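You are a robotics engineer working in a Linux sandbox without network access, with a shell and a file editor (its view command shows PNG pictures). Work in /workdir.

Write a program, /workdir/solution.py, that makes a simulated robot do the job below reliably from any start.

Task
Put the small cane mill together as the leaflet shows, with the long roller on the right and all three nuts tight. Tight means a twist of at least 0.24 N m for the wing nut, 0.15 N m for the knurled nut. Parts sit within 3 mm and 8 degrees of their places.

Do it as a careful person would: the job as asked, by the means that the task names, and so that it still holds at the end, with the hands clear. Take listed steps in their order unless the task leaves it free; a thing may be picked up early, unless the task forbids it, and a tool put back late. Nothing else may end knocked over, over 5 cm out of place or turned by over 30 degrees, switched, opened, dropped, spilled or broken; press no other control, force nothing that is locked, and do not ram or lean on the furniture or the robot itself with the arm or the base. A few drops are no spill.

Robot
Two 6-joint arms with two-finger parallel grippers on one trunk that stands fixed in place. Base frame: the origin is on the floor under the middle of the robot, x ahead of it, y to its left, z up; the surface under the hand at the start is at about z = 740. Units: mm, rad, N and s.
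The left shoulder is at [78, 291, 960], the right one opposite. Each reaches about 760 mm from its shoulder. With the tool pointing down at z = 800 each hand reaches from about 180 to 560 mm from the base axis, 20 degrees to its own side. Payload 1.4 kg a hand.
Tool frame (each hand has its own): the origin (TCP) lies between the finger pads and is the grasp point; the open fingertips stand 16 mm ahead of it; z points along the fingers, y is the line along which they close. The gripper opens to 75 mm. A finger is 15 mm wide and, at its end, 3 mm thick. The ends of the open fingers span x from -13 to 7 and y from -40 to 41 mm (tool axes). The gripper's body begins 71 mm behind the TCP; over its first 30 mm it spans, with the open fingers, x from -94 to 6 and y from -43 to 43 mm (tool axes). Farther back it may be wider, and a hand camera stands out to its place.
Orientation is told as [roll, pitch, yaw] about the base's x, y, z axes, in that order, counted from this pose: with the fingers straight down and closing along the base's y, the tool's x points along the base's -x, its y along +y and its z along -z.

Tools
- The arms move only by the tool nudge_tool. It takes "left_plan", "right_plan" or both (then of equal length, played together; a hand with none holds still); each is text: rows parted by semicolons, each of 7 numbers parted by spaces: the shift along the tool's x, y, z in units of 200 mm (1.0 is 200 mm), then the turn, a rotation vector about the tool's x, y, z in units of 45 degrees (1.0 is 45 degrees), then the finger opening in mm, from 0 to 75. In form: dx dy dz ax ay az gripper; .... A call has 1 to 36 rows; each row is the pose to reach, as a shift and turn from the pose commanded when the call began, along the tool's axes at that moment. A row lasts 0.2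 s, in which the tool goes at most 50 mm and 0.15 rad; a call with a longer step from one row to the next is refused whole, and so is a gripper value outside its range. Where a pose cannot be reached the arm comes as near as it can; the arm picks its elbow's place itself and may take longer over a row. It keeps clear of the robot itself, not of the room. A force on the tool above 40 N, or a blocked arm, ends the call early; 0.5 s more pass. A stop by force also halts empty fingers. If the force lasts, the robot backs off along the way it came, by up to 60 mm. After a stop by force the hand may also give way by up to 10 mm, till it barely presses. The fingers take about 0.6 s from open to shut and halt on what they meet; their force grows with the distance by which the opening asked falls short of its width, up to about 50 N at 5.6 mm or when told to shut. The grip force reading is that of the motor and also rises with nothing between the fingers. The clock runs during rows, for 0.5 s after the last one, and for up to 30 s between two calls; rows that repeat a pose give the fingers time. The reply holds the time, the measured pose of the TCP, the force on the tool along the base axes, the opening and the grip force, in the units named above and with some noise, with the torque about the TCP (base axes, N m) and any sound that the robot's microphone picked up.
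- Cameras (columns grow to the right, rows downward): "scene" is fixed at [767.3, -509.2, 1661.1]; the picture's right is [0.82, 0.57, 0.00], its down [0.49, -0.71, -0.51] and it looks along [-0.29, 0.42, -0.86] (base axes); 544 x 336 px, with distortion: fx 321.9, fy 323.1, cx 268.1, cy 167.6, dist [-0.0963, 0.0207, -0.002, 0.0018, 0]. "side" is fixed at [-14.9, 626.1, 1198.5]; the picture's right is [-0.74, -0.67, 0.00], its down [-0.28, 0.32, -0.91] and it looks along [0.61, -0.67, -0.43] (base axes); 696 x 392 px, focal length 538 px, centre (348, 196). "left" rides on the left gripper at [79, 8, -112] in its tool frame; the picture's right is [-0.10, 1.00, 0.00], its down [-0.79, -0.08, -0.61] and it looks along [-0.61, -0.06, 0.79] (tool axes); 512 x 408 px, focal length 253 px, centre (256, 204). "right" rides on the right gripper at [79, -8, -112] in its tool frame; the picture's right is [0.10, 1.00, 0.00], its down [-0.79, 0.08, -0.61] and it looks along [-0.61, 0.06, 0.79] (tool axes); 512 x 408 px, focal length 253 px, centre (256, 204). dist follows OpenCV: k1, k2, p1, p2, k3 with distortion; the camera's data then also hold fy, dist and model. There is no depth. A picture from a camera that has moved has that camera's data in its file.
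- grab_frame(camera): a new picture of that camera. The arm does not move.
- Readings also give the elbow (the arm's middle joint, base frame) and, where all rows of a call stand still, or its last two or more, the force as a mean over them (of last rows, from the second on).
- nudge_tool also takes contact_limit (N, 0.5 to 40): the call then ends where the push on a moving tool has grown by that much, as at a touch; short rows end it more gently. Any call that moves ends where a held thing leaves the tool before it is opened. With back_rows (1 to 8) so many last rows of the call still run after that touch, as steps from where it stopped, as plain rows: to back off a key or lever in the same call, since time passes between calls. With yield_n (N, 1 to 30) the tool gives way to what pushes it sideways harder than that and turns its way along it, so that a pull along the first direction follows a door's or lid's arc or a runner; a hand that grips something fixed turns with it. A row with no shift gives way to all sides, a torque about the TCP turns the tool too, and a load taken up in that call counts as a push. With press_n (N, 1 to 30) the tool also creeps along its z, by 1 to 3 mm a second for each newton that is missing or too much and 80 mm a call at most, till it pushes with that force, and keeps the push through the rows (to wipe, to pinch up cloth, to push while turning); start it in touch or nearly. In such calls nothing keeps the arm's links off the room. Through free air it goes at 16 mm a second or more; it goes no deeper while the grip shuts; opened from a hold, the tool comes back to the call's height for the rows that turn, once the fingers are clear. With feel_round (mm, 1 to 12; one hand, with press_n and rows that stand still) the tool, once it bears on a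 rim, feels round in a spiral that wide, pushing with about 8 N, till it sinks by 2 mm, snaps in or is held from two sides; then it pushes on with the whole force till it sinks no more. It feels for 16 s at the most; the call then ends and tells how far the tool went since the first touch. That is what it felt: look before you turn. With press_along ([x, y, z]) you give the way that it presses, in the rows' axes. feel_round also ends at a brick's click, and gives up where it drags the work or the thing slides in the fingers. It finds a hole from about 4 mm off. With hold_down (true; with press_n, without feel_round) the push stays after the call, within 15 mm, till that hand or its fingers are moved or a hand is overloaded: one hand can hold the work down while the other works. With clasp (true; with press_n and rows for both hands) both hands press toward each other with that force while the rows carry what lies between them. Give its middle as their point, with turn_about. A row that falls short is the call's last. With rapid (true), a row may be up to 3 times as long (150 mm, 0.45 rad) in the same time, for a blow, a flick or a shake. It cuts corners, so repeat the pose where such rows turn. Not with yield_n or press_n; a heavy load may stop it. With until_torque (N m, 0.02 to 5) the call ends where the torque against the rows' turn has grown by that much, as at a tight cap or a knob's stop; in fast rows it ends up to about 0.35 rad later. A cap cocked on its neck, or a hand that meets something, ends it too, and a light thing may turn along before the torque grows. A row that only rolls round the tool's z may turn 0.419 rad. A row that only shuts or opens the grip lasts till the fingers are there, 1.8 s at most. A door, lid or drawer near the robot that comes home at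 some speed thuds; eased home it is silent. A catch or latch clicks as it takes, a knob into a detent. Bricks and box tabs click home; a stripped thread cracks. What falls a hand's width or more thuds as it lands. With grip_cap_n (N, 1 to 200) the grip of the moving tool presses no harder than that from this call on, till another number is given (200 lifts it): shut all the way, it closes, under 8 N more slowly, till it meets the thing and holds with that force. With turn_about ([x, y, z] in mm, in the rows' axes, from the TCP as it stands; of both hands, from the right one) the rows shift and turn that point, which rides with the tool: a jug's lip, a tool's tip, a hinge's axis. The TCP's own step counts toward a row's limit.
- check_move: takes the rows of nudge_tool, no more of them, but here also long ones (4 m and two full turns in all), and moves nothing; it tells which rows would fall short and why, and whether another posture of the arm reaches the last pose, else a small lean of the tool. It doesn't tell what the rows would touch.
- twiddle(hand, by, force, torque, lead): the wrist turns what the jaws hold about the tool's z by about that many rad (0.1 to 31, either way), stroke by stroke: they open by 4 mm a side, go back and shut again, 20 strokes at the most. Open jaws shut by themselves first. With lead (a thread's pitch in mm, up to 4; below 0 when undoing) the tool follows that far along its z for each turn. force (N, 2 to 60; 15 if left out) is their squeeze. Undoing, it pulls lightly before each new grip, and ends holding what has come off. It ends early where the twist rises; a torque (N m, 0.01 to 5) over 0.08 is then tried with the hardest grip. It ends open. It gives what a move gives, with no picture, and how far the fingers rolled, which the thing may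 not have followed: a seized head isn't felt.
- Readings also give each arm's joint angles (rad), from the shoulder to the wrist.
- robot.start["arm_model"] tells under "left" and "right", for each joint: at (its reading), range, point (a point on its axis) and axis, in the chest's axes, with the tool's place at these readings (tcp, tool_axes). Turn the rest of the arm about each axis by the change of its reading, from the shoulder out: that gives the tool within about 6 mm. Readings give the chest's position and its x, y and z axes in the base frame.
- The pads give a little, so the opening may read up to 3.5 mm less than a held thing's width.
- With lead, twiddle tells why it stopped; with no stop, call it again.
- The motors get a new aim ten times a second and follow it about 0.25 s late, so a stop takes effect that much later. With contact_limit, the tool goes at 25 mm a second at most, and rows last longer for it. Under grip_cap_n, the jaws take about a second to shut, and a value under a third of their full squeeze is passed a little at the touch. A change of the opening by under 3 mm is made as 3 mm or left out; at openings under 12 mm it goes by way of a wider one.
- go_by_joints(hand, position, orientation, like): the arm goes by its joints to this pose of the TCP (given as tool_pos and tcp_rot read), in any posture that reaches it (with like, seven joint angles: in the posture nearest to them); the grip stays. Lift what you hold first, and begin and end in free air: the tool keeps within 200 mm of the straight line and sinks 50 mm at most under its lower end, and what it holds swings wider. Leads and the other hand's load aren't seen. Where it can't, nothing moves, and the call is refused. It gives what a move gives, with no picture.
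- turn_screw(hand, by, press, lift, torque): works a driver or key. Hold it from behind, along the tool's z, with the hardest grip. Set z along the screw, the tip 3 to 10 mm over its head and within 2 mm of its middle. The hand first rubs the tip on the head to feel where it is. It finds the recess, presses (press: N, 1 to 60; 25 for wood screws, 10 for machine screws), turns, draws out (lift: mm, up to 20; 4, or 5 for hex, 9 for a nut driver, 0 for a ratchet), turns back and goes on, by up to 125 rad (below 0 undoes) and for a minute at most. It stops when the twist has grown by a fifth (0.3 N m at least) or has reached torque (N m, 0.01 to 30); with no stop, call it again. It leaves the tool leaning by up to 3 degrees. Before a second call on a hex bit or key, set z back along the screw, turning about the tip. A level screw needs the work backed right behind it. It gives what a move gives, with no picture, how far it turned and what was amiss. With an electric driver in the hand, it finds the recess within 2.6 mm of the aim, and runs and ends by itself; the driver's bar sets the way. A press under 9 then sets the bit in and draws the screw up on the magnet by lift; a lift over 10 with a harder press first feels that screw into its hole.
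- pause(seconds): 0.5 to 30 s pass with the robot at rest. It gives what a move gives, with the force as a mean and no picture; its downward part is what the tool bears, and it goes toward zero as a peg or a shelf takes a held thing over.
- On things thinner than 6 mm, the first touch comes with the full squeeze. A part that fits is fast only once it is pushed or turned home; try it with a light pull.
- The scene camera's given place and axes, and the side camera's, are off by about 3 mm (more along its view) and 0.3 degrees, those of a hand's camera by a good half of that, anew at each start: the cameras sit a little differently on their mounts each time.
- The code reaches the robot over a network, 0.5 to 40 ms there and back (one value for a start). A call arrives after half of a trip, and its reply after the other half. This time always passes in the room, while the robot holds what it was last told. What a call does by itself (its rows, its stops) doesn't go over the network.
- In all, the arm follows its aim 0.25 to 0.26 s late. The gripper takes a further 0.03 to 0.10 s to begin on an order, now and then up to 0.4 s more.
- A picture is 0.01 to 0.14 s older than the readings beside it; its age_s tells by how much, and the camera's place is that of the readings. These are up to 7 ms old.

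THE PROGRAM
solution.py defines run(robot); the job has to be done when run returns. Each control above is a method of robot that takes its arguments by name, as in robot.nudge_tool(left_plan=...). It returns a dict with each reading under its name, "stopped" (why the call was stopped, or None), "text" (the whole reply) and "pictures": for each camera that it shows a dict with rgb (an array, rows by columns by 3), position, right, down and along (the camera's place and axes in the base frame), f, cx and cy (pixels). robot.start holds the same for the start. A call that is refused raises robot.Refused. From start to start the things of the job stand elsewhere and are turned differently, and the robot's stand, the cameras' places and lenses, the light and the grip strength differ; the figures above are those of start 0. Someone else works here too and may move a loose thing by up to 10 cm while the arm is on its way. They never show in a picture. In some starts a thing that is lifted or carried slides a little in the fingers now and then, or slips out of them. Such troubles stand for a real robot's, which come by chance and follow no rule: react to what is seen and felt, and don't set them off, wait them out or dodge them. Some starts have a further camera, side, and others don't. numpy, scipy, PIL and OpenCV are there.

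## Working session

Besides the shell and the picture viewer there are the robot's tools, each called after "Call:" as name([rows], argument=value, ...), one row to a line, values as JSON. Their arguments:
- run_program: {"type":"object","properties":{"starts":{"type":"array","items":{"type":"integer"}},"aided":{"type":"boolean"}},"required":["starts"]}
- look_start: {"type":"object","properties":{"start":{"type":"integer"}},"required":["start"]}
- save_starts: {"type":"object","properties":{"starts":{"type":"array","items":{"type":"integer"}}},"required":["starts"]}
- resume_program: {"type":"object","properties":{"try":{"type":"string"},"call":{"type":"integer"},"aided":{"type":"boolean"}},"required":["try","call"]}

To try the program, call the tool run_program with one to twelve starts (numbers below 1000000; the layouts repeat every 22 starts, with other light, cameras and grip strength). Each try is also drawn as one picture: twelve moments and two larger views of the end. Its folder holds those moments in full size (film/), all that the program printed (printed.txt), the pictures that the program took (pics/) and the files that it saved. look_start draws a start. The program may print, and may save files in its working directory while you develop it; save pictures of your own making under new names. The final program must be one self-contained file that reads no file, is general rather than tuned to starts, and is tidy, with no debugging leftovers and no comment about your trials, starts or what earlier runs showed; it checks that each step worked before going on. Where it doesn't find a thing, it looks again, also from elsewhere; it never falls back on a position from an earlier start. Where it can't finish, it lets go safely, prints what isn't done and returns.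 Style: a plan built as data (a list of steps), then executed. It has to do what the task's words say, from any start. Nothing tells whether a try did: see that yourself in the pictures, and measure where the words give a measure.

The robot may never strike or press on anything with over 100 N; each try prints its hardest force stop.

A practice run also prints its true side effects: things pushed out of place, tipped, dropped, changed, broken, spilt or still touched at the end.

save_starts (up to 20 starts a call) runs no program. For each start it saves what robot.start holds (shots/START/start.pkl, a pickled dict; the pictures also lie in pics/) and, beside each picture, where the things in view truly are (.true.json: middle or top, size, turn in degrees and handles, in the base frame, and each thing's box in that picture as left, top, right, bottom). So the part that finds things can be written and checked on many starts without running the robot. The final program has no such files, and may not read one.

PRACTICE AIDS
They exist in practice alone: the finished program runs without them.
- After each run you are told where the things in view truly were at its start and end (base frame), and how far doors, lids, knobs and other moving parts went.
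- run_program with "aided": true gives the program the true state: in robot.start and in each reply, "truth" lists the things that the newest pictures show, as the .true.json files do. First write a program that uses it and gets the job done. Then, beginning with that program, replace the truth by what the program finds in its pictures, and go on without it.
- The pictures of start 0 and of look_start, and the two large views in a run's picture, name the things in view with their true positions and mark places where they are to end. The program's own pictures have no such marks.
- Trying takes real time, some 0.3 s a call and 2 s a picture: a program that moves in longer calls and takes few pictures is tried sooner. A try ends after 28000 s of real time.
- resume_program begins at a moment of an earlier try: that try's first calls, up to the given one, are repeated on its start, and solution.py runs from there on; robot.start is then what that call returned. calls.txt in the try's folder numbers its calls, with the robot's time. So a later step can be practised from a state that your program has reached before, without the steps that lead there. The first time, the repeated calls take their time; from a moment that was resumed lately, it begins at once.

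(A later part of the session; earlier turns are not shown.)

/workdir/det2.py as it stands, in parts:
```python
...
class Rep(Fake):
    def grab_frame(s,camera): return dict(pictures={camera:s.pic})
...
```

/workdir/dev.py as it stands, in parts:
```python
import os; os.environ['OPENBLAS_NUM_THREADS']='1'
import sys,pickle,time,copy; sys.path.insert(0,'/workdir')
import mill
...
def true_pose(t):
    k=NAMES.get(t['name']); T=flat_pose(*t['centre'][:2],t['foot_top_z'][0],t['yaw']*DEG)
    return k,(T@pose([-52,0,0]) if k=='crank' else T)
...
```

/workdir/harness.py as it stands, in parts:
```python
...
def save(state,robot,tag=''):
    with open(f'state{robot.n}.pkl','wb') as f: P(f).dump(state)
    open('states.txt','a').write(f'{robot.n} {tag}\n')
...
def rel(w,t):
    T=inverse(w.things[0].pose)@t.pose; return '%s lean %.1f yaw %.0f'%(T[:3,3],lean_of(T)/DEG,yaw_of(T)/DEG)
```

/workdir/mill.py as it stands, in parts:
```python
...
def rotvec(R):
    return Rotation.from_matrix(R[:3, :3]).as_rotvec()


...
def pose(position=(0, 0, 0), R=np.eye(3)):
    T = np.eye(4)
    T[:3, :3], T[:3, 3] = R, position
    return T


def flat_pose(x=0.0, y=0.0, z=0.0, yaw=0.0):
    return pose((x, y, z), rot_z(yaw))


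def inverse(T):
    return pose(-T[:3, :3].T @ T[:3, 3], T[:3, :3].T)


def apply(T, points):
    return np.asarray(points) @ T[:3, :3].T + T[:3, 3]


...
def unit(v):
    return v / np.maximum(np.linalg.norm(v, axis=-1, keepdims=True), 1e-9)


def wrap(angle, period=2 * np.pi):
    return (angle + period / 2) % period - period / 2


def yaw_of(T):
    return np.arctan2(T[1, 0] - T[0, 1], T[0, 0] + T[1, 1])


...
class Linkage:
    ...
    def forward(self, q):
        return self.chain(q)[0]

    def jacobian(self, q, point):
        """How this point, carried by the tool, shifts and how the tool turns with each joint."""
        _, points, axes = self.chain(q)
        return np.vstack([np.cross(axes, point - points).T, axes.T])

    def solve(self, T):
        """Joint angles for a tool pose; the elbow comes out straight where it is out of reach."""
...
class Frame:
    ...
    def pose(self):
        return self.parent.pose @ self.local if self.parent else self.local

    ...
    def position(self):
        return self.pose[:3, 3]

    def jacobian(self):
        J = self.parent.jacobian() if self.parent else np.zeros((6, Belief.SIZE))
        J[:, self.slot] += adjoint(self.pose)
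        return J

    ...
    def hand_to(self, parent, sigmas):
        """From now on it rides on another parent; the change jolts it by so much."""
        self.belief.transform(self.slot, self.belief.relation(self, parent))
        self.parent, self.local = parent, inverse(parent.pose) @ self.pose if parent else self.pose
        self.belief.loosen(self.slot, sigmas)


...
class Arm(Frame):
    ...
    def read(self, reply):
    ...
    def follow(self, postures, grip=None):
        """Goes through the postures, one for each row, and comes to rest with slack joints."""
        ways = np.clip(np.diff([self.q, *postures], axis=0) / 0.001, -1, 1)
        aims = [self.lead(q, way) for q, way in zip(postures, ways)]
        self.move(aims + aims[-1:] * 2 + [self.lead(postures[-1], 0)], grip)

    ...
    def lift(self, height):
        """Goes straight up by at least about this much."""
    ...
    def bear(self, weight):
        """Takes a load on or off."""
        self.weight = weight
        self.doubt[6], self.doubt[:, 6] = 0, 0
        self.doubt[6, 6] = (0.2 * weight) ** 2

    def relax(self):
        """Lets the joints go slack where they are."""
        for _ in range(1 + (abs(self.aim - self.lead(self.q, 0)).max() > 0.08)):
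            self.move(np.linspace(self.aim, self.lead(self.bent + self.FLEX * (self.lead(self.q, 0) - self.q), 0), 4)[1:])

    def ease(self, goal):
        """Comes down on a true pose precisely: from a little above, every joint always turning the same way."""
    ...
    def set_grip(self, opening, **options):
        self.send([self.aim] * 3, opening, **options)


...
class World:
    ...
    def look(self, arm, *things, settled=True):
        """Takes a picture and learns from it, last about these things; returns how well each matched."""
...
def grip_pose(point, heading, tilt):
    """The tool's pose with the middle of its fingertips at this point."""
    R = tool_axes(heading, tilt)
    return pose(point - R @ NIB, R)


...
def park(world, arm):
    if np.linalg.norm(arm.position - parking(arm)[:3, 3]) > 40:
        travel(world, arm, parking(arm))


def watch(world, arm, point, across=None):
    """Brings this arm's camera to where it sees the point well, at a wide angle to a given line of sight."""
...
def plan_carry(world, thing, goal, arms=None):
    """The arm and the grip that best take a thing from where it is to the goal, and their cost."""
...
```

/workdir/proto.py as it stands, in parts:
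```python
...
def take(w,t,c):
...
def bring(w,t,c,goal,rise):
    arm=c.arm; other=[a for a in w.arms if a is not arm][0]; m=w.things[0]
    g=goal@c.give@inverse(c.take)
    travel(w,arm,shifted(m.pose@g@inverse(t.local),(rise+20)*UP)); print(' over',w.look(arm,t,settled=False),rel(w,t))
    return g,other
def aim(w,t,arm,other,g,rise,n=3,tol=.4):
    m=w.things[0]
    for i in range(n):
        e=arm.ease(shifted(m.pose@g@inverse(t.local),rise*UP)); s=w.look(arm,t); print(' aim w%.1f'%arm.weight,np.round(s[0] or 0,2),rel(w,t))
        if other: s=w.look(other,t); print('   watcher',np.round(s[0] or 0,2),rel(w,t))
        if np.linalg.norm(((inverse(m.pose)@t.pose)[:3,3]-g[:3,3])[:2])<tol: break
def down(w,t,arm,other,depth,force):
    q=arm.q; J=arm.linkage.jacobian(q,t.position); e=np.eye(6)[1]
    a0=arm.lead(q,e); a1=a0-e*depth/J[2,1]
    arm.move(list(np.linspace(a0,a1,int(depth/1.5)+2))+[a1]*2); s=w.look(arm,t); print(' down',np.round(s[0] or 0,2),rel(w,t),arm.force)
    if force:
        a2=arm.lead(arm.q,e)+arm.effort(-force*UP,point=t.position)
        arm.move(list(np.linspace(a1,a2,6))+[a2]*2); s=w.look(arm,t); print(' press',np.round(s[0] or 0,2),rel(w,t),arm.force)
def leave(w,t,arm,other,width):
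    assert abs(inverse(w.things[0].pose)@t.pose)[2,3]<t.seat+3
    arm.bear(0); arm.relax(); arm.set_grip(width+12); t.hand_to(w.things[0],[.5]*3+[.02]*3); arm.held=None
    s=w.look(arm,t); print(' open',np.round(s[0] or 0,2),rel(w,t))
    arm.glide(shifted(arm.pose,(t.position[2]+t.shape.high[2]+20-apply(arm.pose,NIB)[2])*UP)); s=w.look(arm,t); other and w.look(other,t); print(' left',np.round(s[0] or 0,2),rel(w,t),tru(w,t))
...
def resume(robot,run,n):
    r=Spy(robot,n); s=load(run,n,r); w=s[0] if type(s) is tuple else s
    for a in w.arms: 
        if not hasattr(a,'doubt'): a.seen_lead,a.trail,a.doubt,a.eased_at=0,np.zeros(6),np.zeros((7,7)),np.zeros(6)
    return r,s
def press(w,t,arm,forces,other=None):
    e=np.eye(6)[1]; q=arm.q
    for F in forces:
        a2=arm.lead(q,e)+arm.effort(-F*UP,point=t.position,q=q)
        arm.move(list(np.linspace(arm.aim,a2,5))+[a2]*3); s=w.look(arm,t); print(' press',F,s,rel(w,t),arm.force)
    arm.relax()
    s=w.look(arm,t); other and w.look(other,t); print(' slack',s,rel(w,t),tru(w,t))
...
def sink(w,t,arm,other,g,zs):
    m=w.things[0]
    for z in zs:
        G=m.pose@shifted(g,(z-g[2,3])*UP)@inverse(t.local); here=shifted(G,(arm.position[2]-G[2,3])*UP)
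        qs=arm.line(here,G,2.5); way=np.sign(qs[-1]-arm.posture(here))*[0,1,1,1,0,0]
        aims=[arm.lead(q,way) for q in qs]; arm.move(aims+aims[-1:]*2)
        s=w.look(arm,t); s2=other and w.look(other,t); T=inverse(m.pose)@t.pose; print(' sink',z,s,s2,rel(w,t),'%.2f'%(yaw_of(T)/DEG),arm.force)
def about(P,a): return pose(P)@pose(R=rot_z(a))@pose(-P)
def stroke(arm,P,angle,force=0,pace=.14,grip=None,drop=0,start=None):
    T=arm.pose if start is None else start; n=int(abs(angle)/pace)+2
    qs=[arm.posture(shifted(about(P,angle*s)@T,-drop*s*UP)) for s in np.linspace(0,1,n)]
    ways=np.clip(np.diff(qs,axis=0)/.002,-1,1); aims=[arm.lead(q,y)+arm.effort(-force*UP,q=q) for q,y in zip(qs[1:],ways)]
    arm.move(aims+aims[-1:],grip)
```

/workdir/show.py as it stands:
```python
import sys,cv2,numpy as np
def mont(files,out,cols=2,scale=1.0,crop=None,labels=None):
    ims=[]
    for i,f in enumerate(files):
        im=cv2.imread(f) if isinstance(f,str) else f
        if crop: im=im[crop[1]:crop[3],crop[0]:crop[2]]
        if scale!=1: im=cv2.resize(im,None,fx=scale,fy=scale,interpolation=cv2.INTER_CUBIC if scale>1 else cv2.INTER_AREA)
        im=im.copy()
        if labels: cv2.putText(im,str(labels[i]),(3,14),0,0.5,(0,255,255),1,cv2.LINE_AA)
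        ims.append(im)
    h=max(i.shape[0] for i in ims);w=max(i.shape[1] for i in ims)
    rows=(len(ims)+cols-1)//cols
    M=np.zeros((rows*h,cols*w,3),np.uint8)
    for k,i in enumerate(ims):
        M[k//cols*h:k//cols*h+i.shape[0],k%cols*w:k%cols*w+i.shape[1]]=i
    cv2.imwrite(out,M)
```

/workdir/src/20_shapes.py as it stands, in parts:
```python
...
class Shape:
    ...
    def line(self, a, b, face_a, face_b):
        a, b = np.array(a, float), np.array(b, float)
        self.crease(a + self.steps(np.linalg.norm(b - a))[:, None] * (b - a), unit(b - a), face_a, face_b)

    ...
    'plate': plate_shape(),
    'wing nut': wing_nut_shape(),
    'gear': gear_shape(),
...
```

```bash
cd /workdir; cat runs/021_start0/states.txt; cat > solution.py <<'E'
import sys; sys.path.insert(0,'/workdir')
from proto import *
N=int(open('/workdir/runs/021_start0/states.txt').read().split('\n')[1].split()[0])
def tz(w,t):
    x=min([x for x in w.robot.truth if x['name']=='wing nut'],key=lambda x:np.linalg.norm(np.array(x['centre'])-t.position)); return x['foot_top_z'],x['yaw']
def run(robot):
    r,(w,t,c,g,o)=resume(robot,'021_start0',N); m=w.things[0]; a=c.arm
    down(w,t,a,o,8,0); a.relax(); park(w,o); P=apply(m.pose,[0,-85.1,0])
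    stroke(a,P,-90*DEG,2); print(w.look(a,t),rel(w,t),tz(w,t)); a.relax()
    t.hand_to(m,[.3]*3+[.01]*3); a.held=None; a.bear(0); a.set_grip(52); z=136; yaw=yaw_of(t.local)
    for i in range(40):
        t.put(m,flat_pose(0,-85.1,z,yaw),[.3,.3,.7,.01,.01,.1])
        T=grip_pose(t.position+7*UP,yaw_of(t.pose)+QUARTER*round((65*DEG-yaw)/QUARTER),30*DEG)
        a.follow(a.line(a.pose,T,40)); s=w.look(a,t); a.ease(T) if np.linalg.norm(a.position-T[:3,3])>3 else 0
        e=a.position-T[:3,3]; z=t.local[2,3]; z0=tz(w,t)
        if z0[0][0]<=869: save((w,t,a,z,yaw),r,'near %d'%i)
        if z0[0][0]<=868: break
        a.set_grip(0); op=a.opening; stroke(a,P,-90*DEG,0); mz=a.moment[2]; a.relax(); a.set_grip(52); yaw-=QUARTER
        if i%2==0 or mz>.4: print(i,s,'z %.1f'%z,z0,e.round(),op,mz)
        if mz>.6: break
E
```

```text
277 plate in
309 aimed
322 turned
```

Call:
resume_program(try="021_start0", call=309, aided=true)

```text
start 0: the program ran to its end; ended at 864 s after 148 calls; force stops 0; side effects: none; picture: runs/022_start0/film.png
truly, at the start (base frame, mm): brass bush middle [416.0, 31.0, 750.0], turned -126.0 degrees; short roller middle [654.0, 249.0, 799.0], turned -104.0 degrees; mill gear middle [620.0, -220.0, 749.0], turned -90.0 degrees; brass bush middle [558.0, 138.0, 750.0], turned -115.0 degrees; long roller middle [637.0, 179.0, 811.0], turned -104.0 degrees; mill gear middle [619.0, -304.0, 749.0], turned -97.0 degrees; bridge plate middle [439.0, 191.0, 757.0], turned -51.0 degrees; mill crank middle [553.0, -306.0, 770.0], turned -95.0 degrees; drain strainer middle [549.0, 247.0, 755.0], turned -99.0 degrees; wing nut middle [401.0, -101.0, 750.0], turned -23.0 degrees; wing nut middle [412.0, -284.0, 750.0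], turned 30.0 degrees; knurled nut middle [344.0, -231.0, 747.0], turned -108.0 degrees; bridge rest middle [439.0, 191.0, 746.0], turned -51.0 degrees; drilled block middle [646.0, 214.0, 751.0], turned -104.0 degrees
truly, at the end (base frame, mm): brass bush middle [535.0, -74.0, 791.0], turned 156.0 degrees; short roller middle [535.0, -26.0, 838.0], turned -119.0 degrees; mill gear middle [620.0, -220.0, 749.0], turned -90.0 degrees; brass bush middle [535.0, -26.0, 791.0], turned -127.0 degrees; long roller middle [535.0, -74.0, 850.0], turned -135.0 degrees; mill gear middle [619.0, -304.0, 749.0], turned -97.0 degrees; bridge plate middle [535.0, -51.0, 863.0], turned -90.0 degrees; mill crank middle [553.0, -306.0, 770.0], turned -95.0 degrees; drain strainer middle [475.0, -50.0, 795.0], turned -139.0 degrees; wing nut middle [401.0, -101.0, 750.0], turned -23.0 degrees; wing nut middle [535.0, -135.0, 879.0], turned 69.0 degrees; knurled nut middle [344.0, -231.0, 747.0], turned -108.0 degrees; cane mill leaflet middle [823.0, -170.0, 873.0], turned -77.0 degrees; bridge rest middle [440.0, 191.0, 746.0], turned -51.0 degrees; drilled block middle [642.0, 215.0, 751.0], turned -105.0 degrees
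 down 0.51 [  0.02 -85.31 136.58] lean 1.2 yaw 65 [-10.2  -2.3  -0.7]
[0.49] [ -0.06 -84.89 135.77] lean 1.5 yaw -24 ([876.0, 897.0], -24.0)
0 [0.64] z 135.7 ([876.0, 897.0], -25.0) [-2.  1.  0.] 35.0 0.18
2 [0.61] z 135.1 ([875.0, 896.0], 156.0) [-1.  1. -1.] 35.0 0.19
4 [0.63] z 134.5 ([874.0, 895.0], -23.0) [ 0.  1. -1.] 35.0 0.15
6 [0.66] z 133.9 ([874.0, 895.0], 158.0) [-1.  0. -1.] 35.0 0.16
8 [0.64] z 133.2 ([873.0, 894.0], -22.0) [-1.  1. -1.] 34.6 0.2
10 [0.66] z 132.7 ([873.0, 894.0], 159.0) [-0.  0. -1.] 34.6 0.16
12 [0.66] z 132.0 ([872.0, 893.0], -21.0) [-0.  1. -2.] 34.6 0.15
14 [0.67] z 131.3 ([871.0, 892.0], 159.0) [-1.  0. -1.] 35.0 0.17
16 [0.68] z 130.7 ([871.0, 892.0], -22.0) [-1.  1. -1.] 34.6 0.21
18 [0.65] z 130.1 ([870.0, 891.0], 159.0) [ 1.  0. -0.] 34.6 0.16
20 [0.68] z 129.5 ([869.0, 890.0], -21.0) [-0.  1. -0.] 34.6 0.17
22 [0.64] z 129.0 ([869.0, 890.0], 158.0) [ 0.  0. -0.] 34.6 0.32
```

```bash
cd /workdir; cat runs/022_start0/states.txt; cat > solution.py <<'E'
import sys; sys.path.insert(0,'/workdir')
from proto import *
N=int(open('/workdir/runs/022_start0/states.txt').read().split('\n')[-2].split()[0])
def tz(w,t):
    x=min([x for x in w.robot.truth if x['name']=='wing nut'],key=lambda x:np.linalg.norm(np.array(x['centre'])-t.position)); return x['foot_top_z'],x['yaw']
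def run(robot):
    r,(w,t,a,z,yaw)=resume(robot,'022_start0',N); m=w.things[0]; P=apply(m.pose,[0,-85.1,0])
    for k in range(4):
        a.set_grip(0); T0=a.pose; q0=a.q; out=[]; h0=yaw_of(a.linkage.forward(a.q)@pose(R=FINGERS_DOWN)); y0=tz(w,t)[1]
        for i in range(18):
            stroke(a,P,-5*DEG,0,start=about(P,-5*DEG*i)@T0); mz=r.last['right_mean force'] if 0 else a.moment[2]
            turned=-rotvec(a.linkage.forward(a.q)@inverse(a.linkage.forward(q0)))[2]/DEG
            lead=np.linalg.solve(a.linkage.jacobian(a.q,a.linkage.forward(a.q)[:3,3]).T,a.STIFFNESS*(a.aim-a.q))[5]
            snd=[v for kk,v in r.last.items() if 'sound' in kk]
            if mz>.25 or snd:
                r.grab_frame(camera='right'); out.append('%d:%.1f/%d %.2f %.2f %s'%(5*i+5,turned,wrap(y0-tz(w,t)[1],360),mz,-lead,snd or ''))
            if mz>2.5 or snd: break
        print(k,' | '.join(out))
        if mz>2.5 or snd: print(r.last['text'][-300:]); break
        a.relax(); a.set_grip(52); yaw-=QUARTER; t.put(m,flat_pose(0,-85.1,z,yaw),[.3,.3,.7,.01,.01,.1])
        T=grip_pose(t.position+7*UP,yaw_of(t.pose)+QUARTER*round((65*DEG-yaw)/QUARTER),30*DEG)
        a.follow(a.line(a.pose,T,40)); s=w.look(a,t); z=t.local[2,3]; print(s,z)
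E
```

```text
439 near 20
445 near 21
451 near 22
457 near 23
```

Call:
resume_program(try="022_start0", call=457, aided=true)

```text
start 0: the program ran to its end; ended at 971 s after 154 calls; force stops 0; side effects: none; picture: runs/023_start0/film.png
truly, at the start (base frame, mm): brass bush middle [416.0, 31.0, 750.0], turned -126.0 degrees; short roller middle [654.0, 249.0, 799.0], turned -104.0 degrees; mill gear middle [620.0, -220.0, 749.0], turned -90.0 degrees; brass bush middle [558.0, 138.0, 750.0], turned -115.0 degrees; long roller middle [637.0, 179.0, 811.0], turned -104.0 degrees; mill gear middle [619.0, -304.0, 749.0], turned -97.0 degrees; bridge plate middle [439.0, 191.0, 757.0], turned -51.0 degrees; mill crank middle [553.0, -306.0, 770.0], turned -95.0 degrees; drain strainer middle [549.0, 247.0, 755.0], turned -99.0 degrees; wing nut middle [401.0, -101.0, 750.0], turned -23.0 degrees; wing nut middle [412.0, -284.0, 750.0], turned 30.0 degrees; knurled nut middle [344.0, -231.0, 747.0], turned -108.0 degrees; bridge rest middle [439.0, 191.0, 746.0], turned -51.0 degrees; drilled block middle [646.0, 214.0, 751.0], turned -104.0 degrees
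truly, at the end (base frame, mm): brass bush middle [535.0, -74.0, 791.0], turned 156.0 degrees; short roller middle [535.0, -26.0, 838.0], turned -119.0 degrees; mill gear middle [620.0, -220.0, 749.0], turned -90.0 degrees; brass bush middle [535.0, -26.0, 791.0], turned -127.0 degrees; long roller middle [535.0, -74.0, 850.0], turned -135.0 degrees; mill gear middle [619.0, -304.0, 749.0], turned -97.0 degrees; bridge plate middle [535.0, -51.0, 863.0], turned -90.0 degrees; mill crank middle [553.0, -306.0, 770.0], turned -95.0 degrees; drain strainer middle [475.0, -50.0, 795.0], turned -139.0 degrees; wing nut middle [401.0, -101.0, 750.0], turned -23.0 degrees; wing nut middle [535.0, -135.0, 879.0], turned 77.0 degrees; knurled nut middle [344.0, -231.0, 747.0], turned -108.0 degrees; cane mill leaflet middle [823.0, -170.0, 873.0], turned -77.0 degrees; bridge rest middle [440.0, 191.0, 746.0], turned -51.0 degrees; drilled block middle [642.0, 215.0, 751.0], turned -105.0 degrees
0 5:3.3/3 0.42 1.51  | 10:7.7/5 0.47 1.44  | 15:12.7/5 0.45 1.61  | 20:18.1/6 0.36 1.22  | 25:23.3/6 0.40 1.27  | 30:27.7/9 0.56 1.30  | 35:32.0/12 0.68 1.51  | 40:36.7/16 0.81 1.37  | 45:41.3/21 0.94 1.31  | 50:45.8/24 0.99 1.21  | 55:50.3/27 1.09 1.48  | 60:55.8/28 1.00 1.54  | 65:60.0/31 1.21 1.82  | 70:64.2/35 1.30 2.16  | 75:68.8/39 1.44 2.50  | 80:73.1/42 1.51 2.60  | 85:77.6/46 1.59 2.95  | 90:82.1/51 1.73 3.52 
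MOVED wing nut 0.17 0.59 [ 0.13 -0.72  0.24  0.    0.    0.74]
[0.59] 128.94261832209824
1 45:44.1/-3 0.30 0.52  | 50:47.9/-3 0.61 0.82  | 55:52.7/-3 0.68 1.04  | 60:57.4/-2 0.77 1.34  | 65:62.3/-2 0.72 1.34  | 70:67.4/-2 0.69 1.40  | 75:72.2/-2 0.68 1.86  | 80:77.4/-1 0.63 1.65  | 85:82.6/-1 0.61 2.01  | 90:88.0/-1 0.51 2.37 
[0.24] 128.52887826659278
2 15:13.6/-1 0.31 1.78  | 20:18.4/-1 0.44 1.73  | 25:22.9/-1 0.58 1.35  | 30:27.9/-1 0.47 1.40  | 35:33.0/-1 0.42 1.16  | 40:38.5/-1 0.42 0.83  | 45:43.6/-1 0.32 0.70  | 50:48.3/-1 0.47 0.71  | 55:52.6/-1 0.57 1.01  | 60:57.9/-1 0.48 1.17  | 65:63.7/-1 0.36 1.20  | 70:68.4/-1 0.42 1.41  | 75:73.9/-1 0.28 1.39  | 80:78.4/-1 0.47 1.41  | 85:84.2/-1 0.27 1.73  | 90:88.2/-1 0.45 1.96 
[0.17] 128.52887826659278
3 5:3.3/3 0.42 2.18  | 10:8.4/8 0.42 1.88  | 15:13.4/13 0.36 1.96  | 20:18.4/18 0.40 1.91  | 25:23.0/22 0.51 1.57  | 30:27.8/27 0.46 1.47  | 40:39.0/28 0.37 0.75  | 45:43.2/28 0.37 0.70  | 50:48.2/28 0.38 0.65  | 55:52.6/28 0.50 0.96  | 60:57.7/28 0.53 1.13  | 65:62.8/28 0.43 1.34  | 70:68.2/28 0.38 1.52  | 75:73.1/28 0.40 1.71  | 80:78.4/28 0.40 1.79  | 85:82.6/28 0.53 2.16  | 90:87.9/28 0.44 2.60 
[0.48] 128.58259606648642
```

```bash
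cd /workdir; ls runs/023_start0/pics/*.png | wc -l; python3 - <<'E'
import glob,cv2,numpy as np
from show import mont
fs=sorted(glob.glob('runs/023_start0/pics/*right.png')); print(len(fs),fs[:3])
idx=[1,3,6,12,18,19,22,28,30,40,48,56]
ims=[np.ascontiguousarray((255*(cv2.imread(fs[min(i,len(fs)-1)])[::-1,::-1]/255.)**.6).astype(np.uint8)[150:290,176:336]) for i in idx]
mont(ims,'v/a.png',6,1.7,labels=idx)
E
```

```text
66
66 ['runs/023_start0/pics/517_right.png', 'runs/023_start0/pics/520_right.png', 'runs/023_start0/pics/522_right.png']
```

View /workdir/v/a.png

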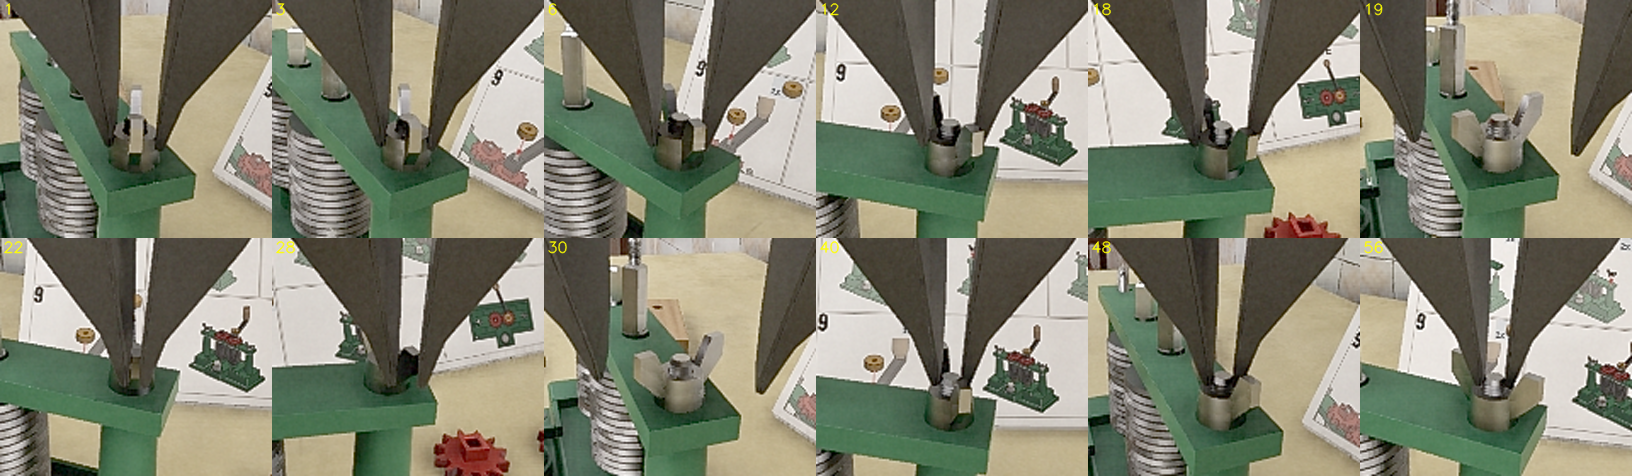

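```bash
cd /workdir
cat >> proto.py <<'E'
def fit_long(w,t,goal,top,zs,arms=None,force=(8,)):
    m=w.things[0]; r=w.robot; t.seat=goal[2,3]; rise=top-t.seat; print(t.kind)
    _,c=plan_carry(w,t,m.pose@goal,arms); take(w,t,c); g,o=bring(w,t,c,goal,rise)
    aim(w,t,c.arm,None,g,rise+8,1,0)
    watch(w,o,apply(m.pose@goal,[0,0,rise]),unit(t.position-c.arm.camera.position)); print('   watcher',w.look(o,t),rel(w,t))
    aim(w,t,c.arm,o,g,rise+3,5,.6); save((w,t,c,g,o),r,t.kind+' aimed')
    sink(w,t,c.arm,o,g,zs); press(w,t,c.arm,force,o); leave(w,t,c.arm,o,c.grip.width); park(w,o); save(w,r,t.kind+' in')
E
cat > solution.py <<'E'
import sys; sys.path.insert(0,'/workdir')
from proto import *
def run(robot):
    r,(w,t,a,z,yaw)=resume(robot,'022_start0',457); m=w.things[0]; P=apply(m.pose,[0,-85.1,0])
    a.set_grip(0); stroke(a,P,-45*DEG,pace=.05); print(a.moment); a.relax(); a.set_grip(52); a.lift(40); t.put(m,flat_pose(0,-85.1,128.5,yaw-25*DEG),[.3,.3,.3,.01,.01,.2])
    G=sorted(w.all('gear'),key=lambda t:-t.position[1])
    fit_long(w,G[0],flat_pose(0,24,129,-30*DEG),149,(142,125))
    fit_long(w,G[1],flat_pose(0,-24,129,45*DEG),174,(164,154,140,125))
E
```

```text
(no output)
```

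Call:
resume_program(try="022_start0", call=457, aided=true)

```text
start 0: the program ran to its end; ended at 1022 s after 112 calls; force stops 0; side effects: none; picture: runs/024_start0/film.png
truly, at the start (base frame, mm): brass bush middle [416.0, 31.0, 750.0], turned -126.0 degrees; short roller middle [654.0, 249.0, 799.0], turned -104.0 degrees; mill gear middle [620.0, -220.0, 749.0], turned -90.0 degrees; brass bush middle [558.0, 138.0, 750.0], turned -115.0 degrees; long roller middle [637.0, 179.0, 811.0], turned -104.0 degrees; mill gear middle [619.0, -304.0, 749.0], turned -97.0 degrees; bridge plate middle [439.0, 191.0, 757.0], turned -51.0 degrees; mill crank middle [553.0, -306.0, 770.0], turned -95.0 degrees; drain strainer middle [549.0, 247.0, 755.0], turned -99.0 degrees; wing nut middle [401.0, -101.0, 750.0], turned -23.0 degrees; wing nut middle [412.0, -284.0, 750.0], turned 30.0 degrees; knurled nut middle [344.0, -231.0, 747.0], turned -108.0 degrees; bridge rest middle [439.0, 191.0, 746.0], turned -51.0 degrees; drilled block middle [646.0, 214.0, 751.0], turned -104.0 degrees
truly, at the end (base frame, mm): brass bush middle [535.0, -74.0, 791.0], turned 156.0 degrees; short roller middle [535.0, -26.0, 838.0], turned -119.0 degrees; mill gear middle [536.0, -26.0, 880.0], turned -30.0 degrees; brass bush middle [535.0, -26.0, 791.0], turned -127.0 degrees; long roller middle [535.0, -74.0, 850.0], turned -135.0 degrees; mill gear middle [535.0, -74.0, 879.0], turned -45.0 degrees; bridge plate middle [535.0, -51.0, 863.0], turned -90.0 degrees; mill crank middle [553.0, -306.0, 770.0], turned -95.0 degrees; drain strainer middle [475.0, -50.0, 795.0], turned -139.0 degrees; wing nut middle [401.0, -101.0, 750.0],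 turned -23.0 degrees; wing nut middle [535.0, -135.0, 879.0], turned 48.0 degrees; knurled nut middle [344.0, -231.0, 747.0], turned -108.0 degrees; cane mill leaflet middle [823.0, -170.0, 873.0], turned -77.0 degrees; bridge rest middle [440.0, 191.0, 746.0], turned -51.0 degrees; drilled block middle [642.0, 215.0, 751.0], turned -105.0 degrees
.5] [ -2.6   17.99 164.12] lean 1.5 yaw -31
 aim w0.9 0.5 [ -2.63  24.69 151.93] lean 1.1 yaw -30
   watcher [0.46] [ -1.95  25.97 151.02] lean 1.3 yaw -30
 aim w0.9 0.52 [  0.82  24.18 152.94] lean 0.5 yaw -30
   watcher 0.42 [  0.81  24.15 152.81] lean 0.5 yaw -30
 aim w0.9 0.52 [  1.    23.81 152.78] lean 0.2 yaw -30
   watcher 0.44 [  0.88  23.6  152.85] lean 0.2 yaw -30
 aim w0.9 0.53 [  0.15  23.4  152.6 ] lean 0.3 yaw -30
   watcher 0.42 [  0.14  23.38 152.62] lean 0.3 yaw -30
 sink 142 [0.46] [0.44] [  0.16  23.65 142.04] lean 0.4 yaw -30 -30.16 [0.6 0.6 3.3]
 sink 125 [0.47] [0.41] [  0.88  24.27 130.02] lean 0.2 yaw -30 -30.20 [2.8 0.8 6.2]
 press 8 [0.47] [  0.79  24.34 129.87] lean 0.2 yaw -30 [-3.7 -2.5  9.6]
 slack [0.46] [  0.93  24.58 129.91] lean 0.3 yaw -30 true [536.0, -26.0, 880.0] foot 870.0 yaw -30.0 tilt 0
 open 0.44 [  0.75  24.25 130.23] lean 0.4 yaw -30
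 left 0.5 [  0.82  24.41 130.08] lean 0.5 yaw -30 true [536.0, -26.0, 880.0] foot 870.0 yaw -30.0 tilt 1
gear
 hover [0.55]
 ease [-0.42  1.92  3.62] [0.49]
 ease [0.03 0.75 0.56] [0.53]
 shut 16.2 [0.52] [0.03 0.85 0.53]
 lifted 16.2 [0.55] [ 0.04 -0.03  0.05 -0.   -0.   -0.  ] [ 607.16 -305.57  779.92] [ 9.7 -0.3 -1.2]
 over [0.47] [ -2.42 -27.84 190.62] lean 1.4 yaw -46
 aim w0.8 0.49 [ -1.47 -24.13 178.48] lean 0.7 yaw -45
   watcher [0.5] [ -0.97 -23.61 178.16] lean 0.6 yaw -45
 aim w0.8 0.49 [ -0.68 -25.65 176.29] lean 0.2 yaw -45
   watcher 0.5 [ -0.62 -25.58 176.16] lean 0.1 yaw -45
 aim w0.8 0.51 [ -1.22 -23.76 173.4 ] lean 0.8 yaw -45
   watcher 0.49 [ -1.2  -23.74 173.37] lean 0.8 yaw -45
 aim w0.8 0.48 [  2.14 -22.79 179.31] lean 0.3 yaw -45
   watcher 0.5 [  2.18 -22.74 179.18] lean 0.4 yaw -45
 aim w0.8 0.48 [ -0.48 -24.44 177.32] lean 0.2 yaw -45
   watcher 0.47 [ -0.48 -24.43 177.29] lean 0.2 yaw -45
 sink 164 [0.46] [0.49] [ -0.74 -24.51 162.04] lean 0.5 yaw -45 -45.08 [1.1 0.2 3.1]
 sink 154 [0.47] [0.45] [ -0.01 -24.08 152.95] lean 0.3 yaw -45 -45.05 [1.2 0.  2.8]
 sink 140 [0.49] [0.4] [  0.27 -23.89 140.49] lean 0.2 yaw -45 -45.06 [0.9 1.1 2.8]
 sink 125 [0.44] [0.45] [  0.45 -23.75 129.81] lean 0.2 yaw -45 -45.09 [0.8 0.2 6.2]
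 press 8 [0.43] [  0.41 -23.77 129.76] lean 0.2 yaw -45 [-5.8 -2.2  8.2]
 slack [0.43] [  0.47 -23.79 129.84] lean 0.2 yaw -45 true [535.0, -74.0, 880.0] foot 870.0 yaw -45.0 tilt 0
 open 0.48 [  0.39 -23.68 129.74] lean 0.4 yaw -45
 left 0.44 [  0.41 -23.71 129.76] lean 0.2 yaw -45 true [535.0, -74.0, 879.0] foot 870.0 yaw -45.0 tilt 0
```

```bash
cd /workdir && ls && wc -l src/*.py *.py
```

```text
Cs.pkl
__pycache__
build.py
cal.pkl
cal1.py
cal2.py
col1.py
data.py
det1.py
det2.py
dev.py
err1.py
err2.py
err3.py
fing.py
fing2.py
grip1.py
harness.py
init_base.py
kin.py
kin0.py
mill.py
mills.pkl
mills.py
models.py
old
ov.py
pics
plan1.py
proto.py
rob.py
runs
shots
show.py
showcal.py
solution.py
src
start0
sub.py
t1.py
t2.py
t3.py
t4.py
v
vis.py
    28 src/00_head.py
   128 src/10_geometry.py
   273 src/20_shapes.py
   186 src/30_sight.py
    99 src/40_belief.py
   200 src/50_arm.py
   199 src/60_world.py
   143 src/70_routes.py
    43 src/75_grips.py
     2 build.py
    56 cal1.py
    57 cal2.py
    37 col1.py
    18 data.py
    25 det1.py
    31 det2.py
    45 dev.py
    29 err1.py
     7 err2.py
    31 err3.py
    22 fing.py
    48 fing2.py
    22 grip1.py
    48 harness.py
    32 init_base.py
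    50 kin.py
    22 kin0.py
  1297 mill.py
    27 mills.py
    68 models.py
    24 ov.py
    19 plan1.py
    85 proto.py
    41 rob.py
    16 show.py
    10 showcal.py
     8 solution.py
     8 sub.py
    15 t1.py
     8 t2.py
    11 t3.py
    10 t4.py
   117 vis.py
  3645 total
```

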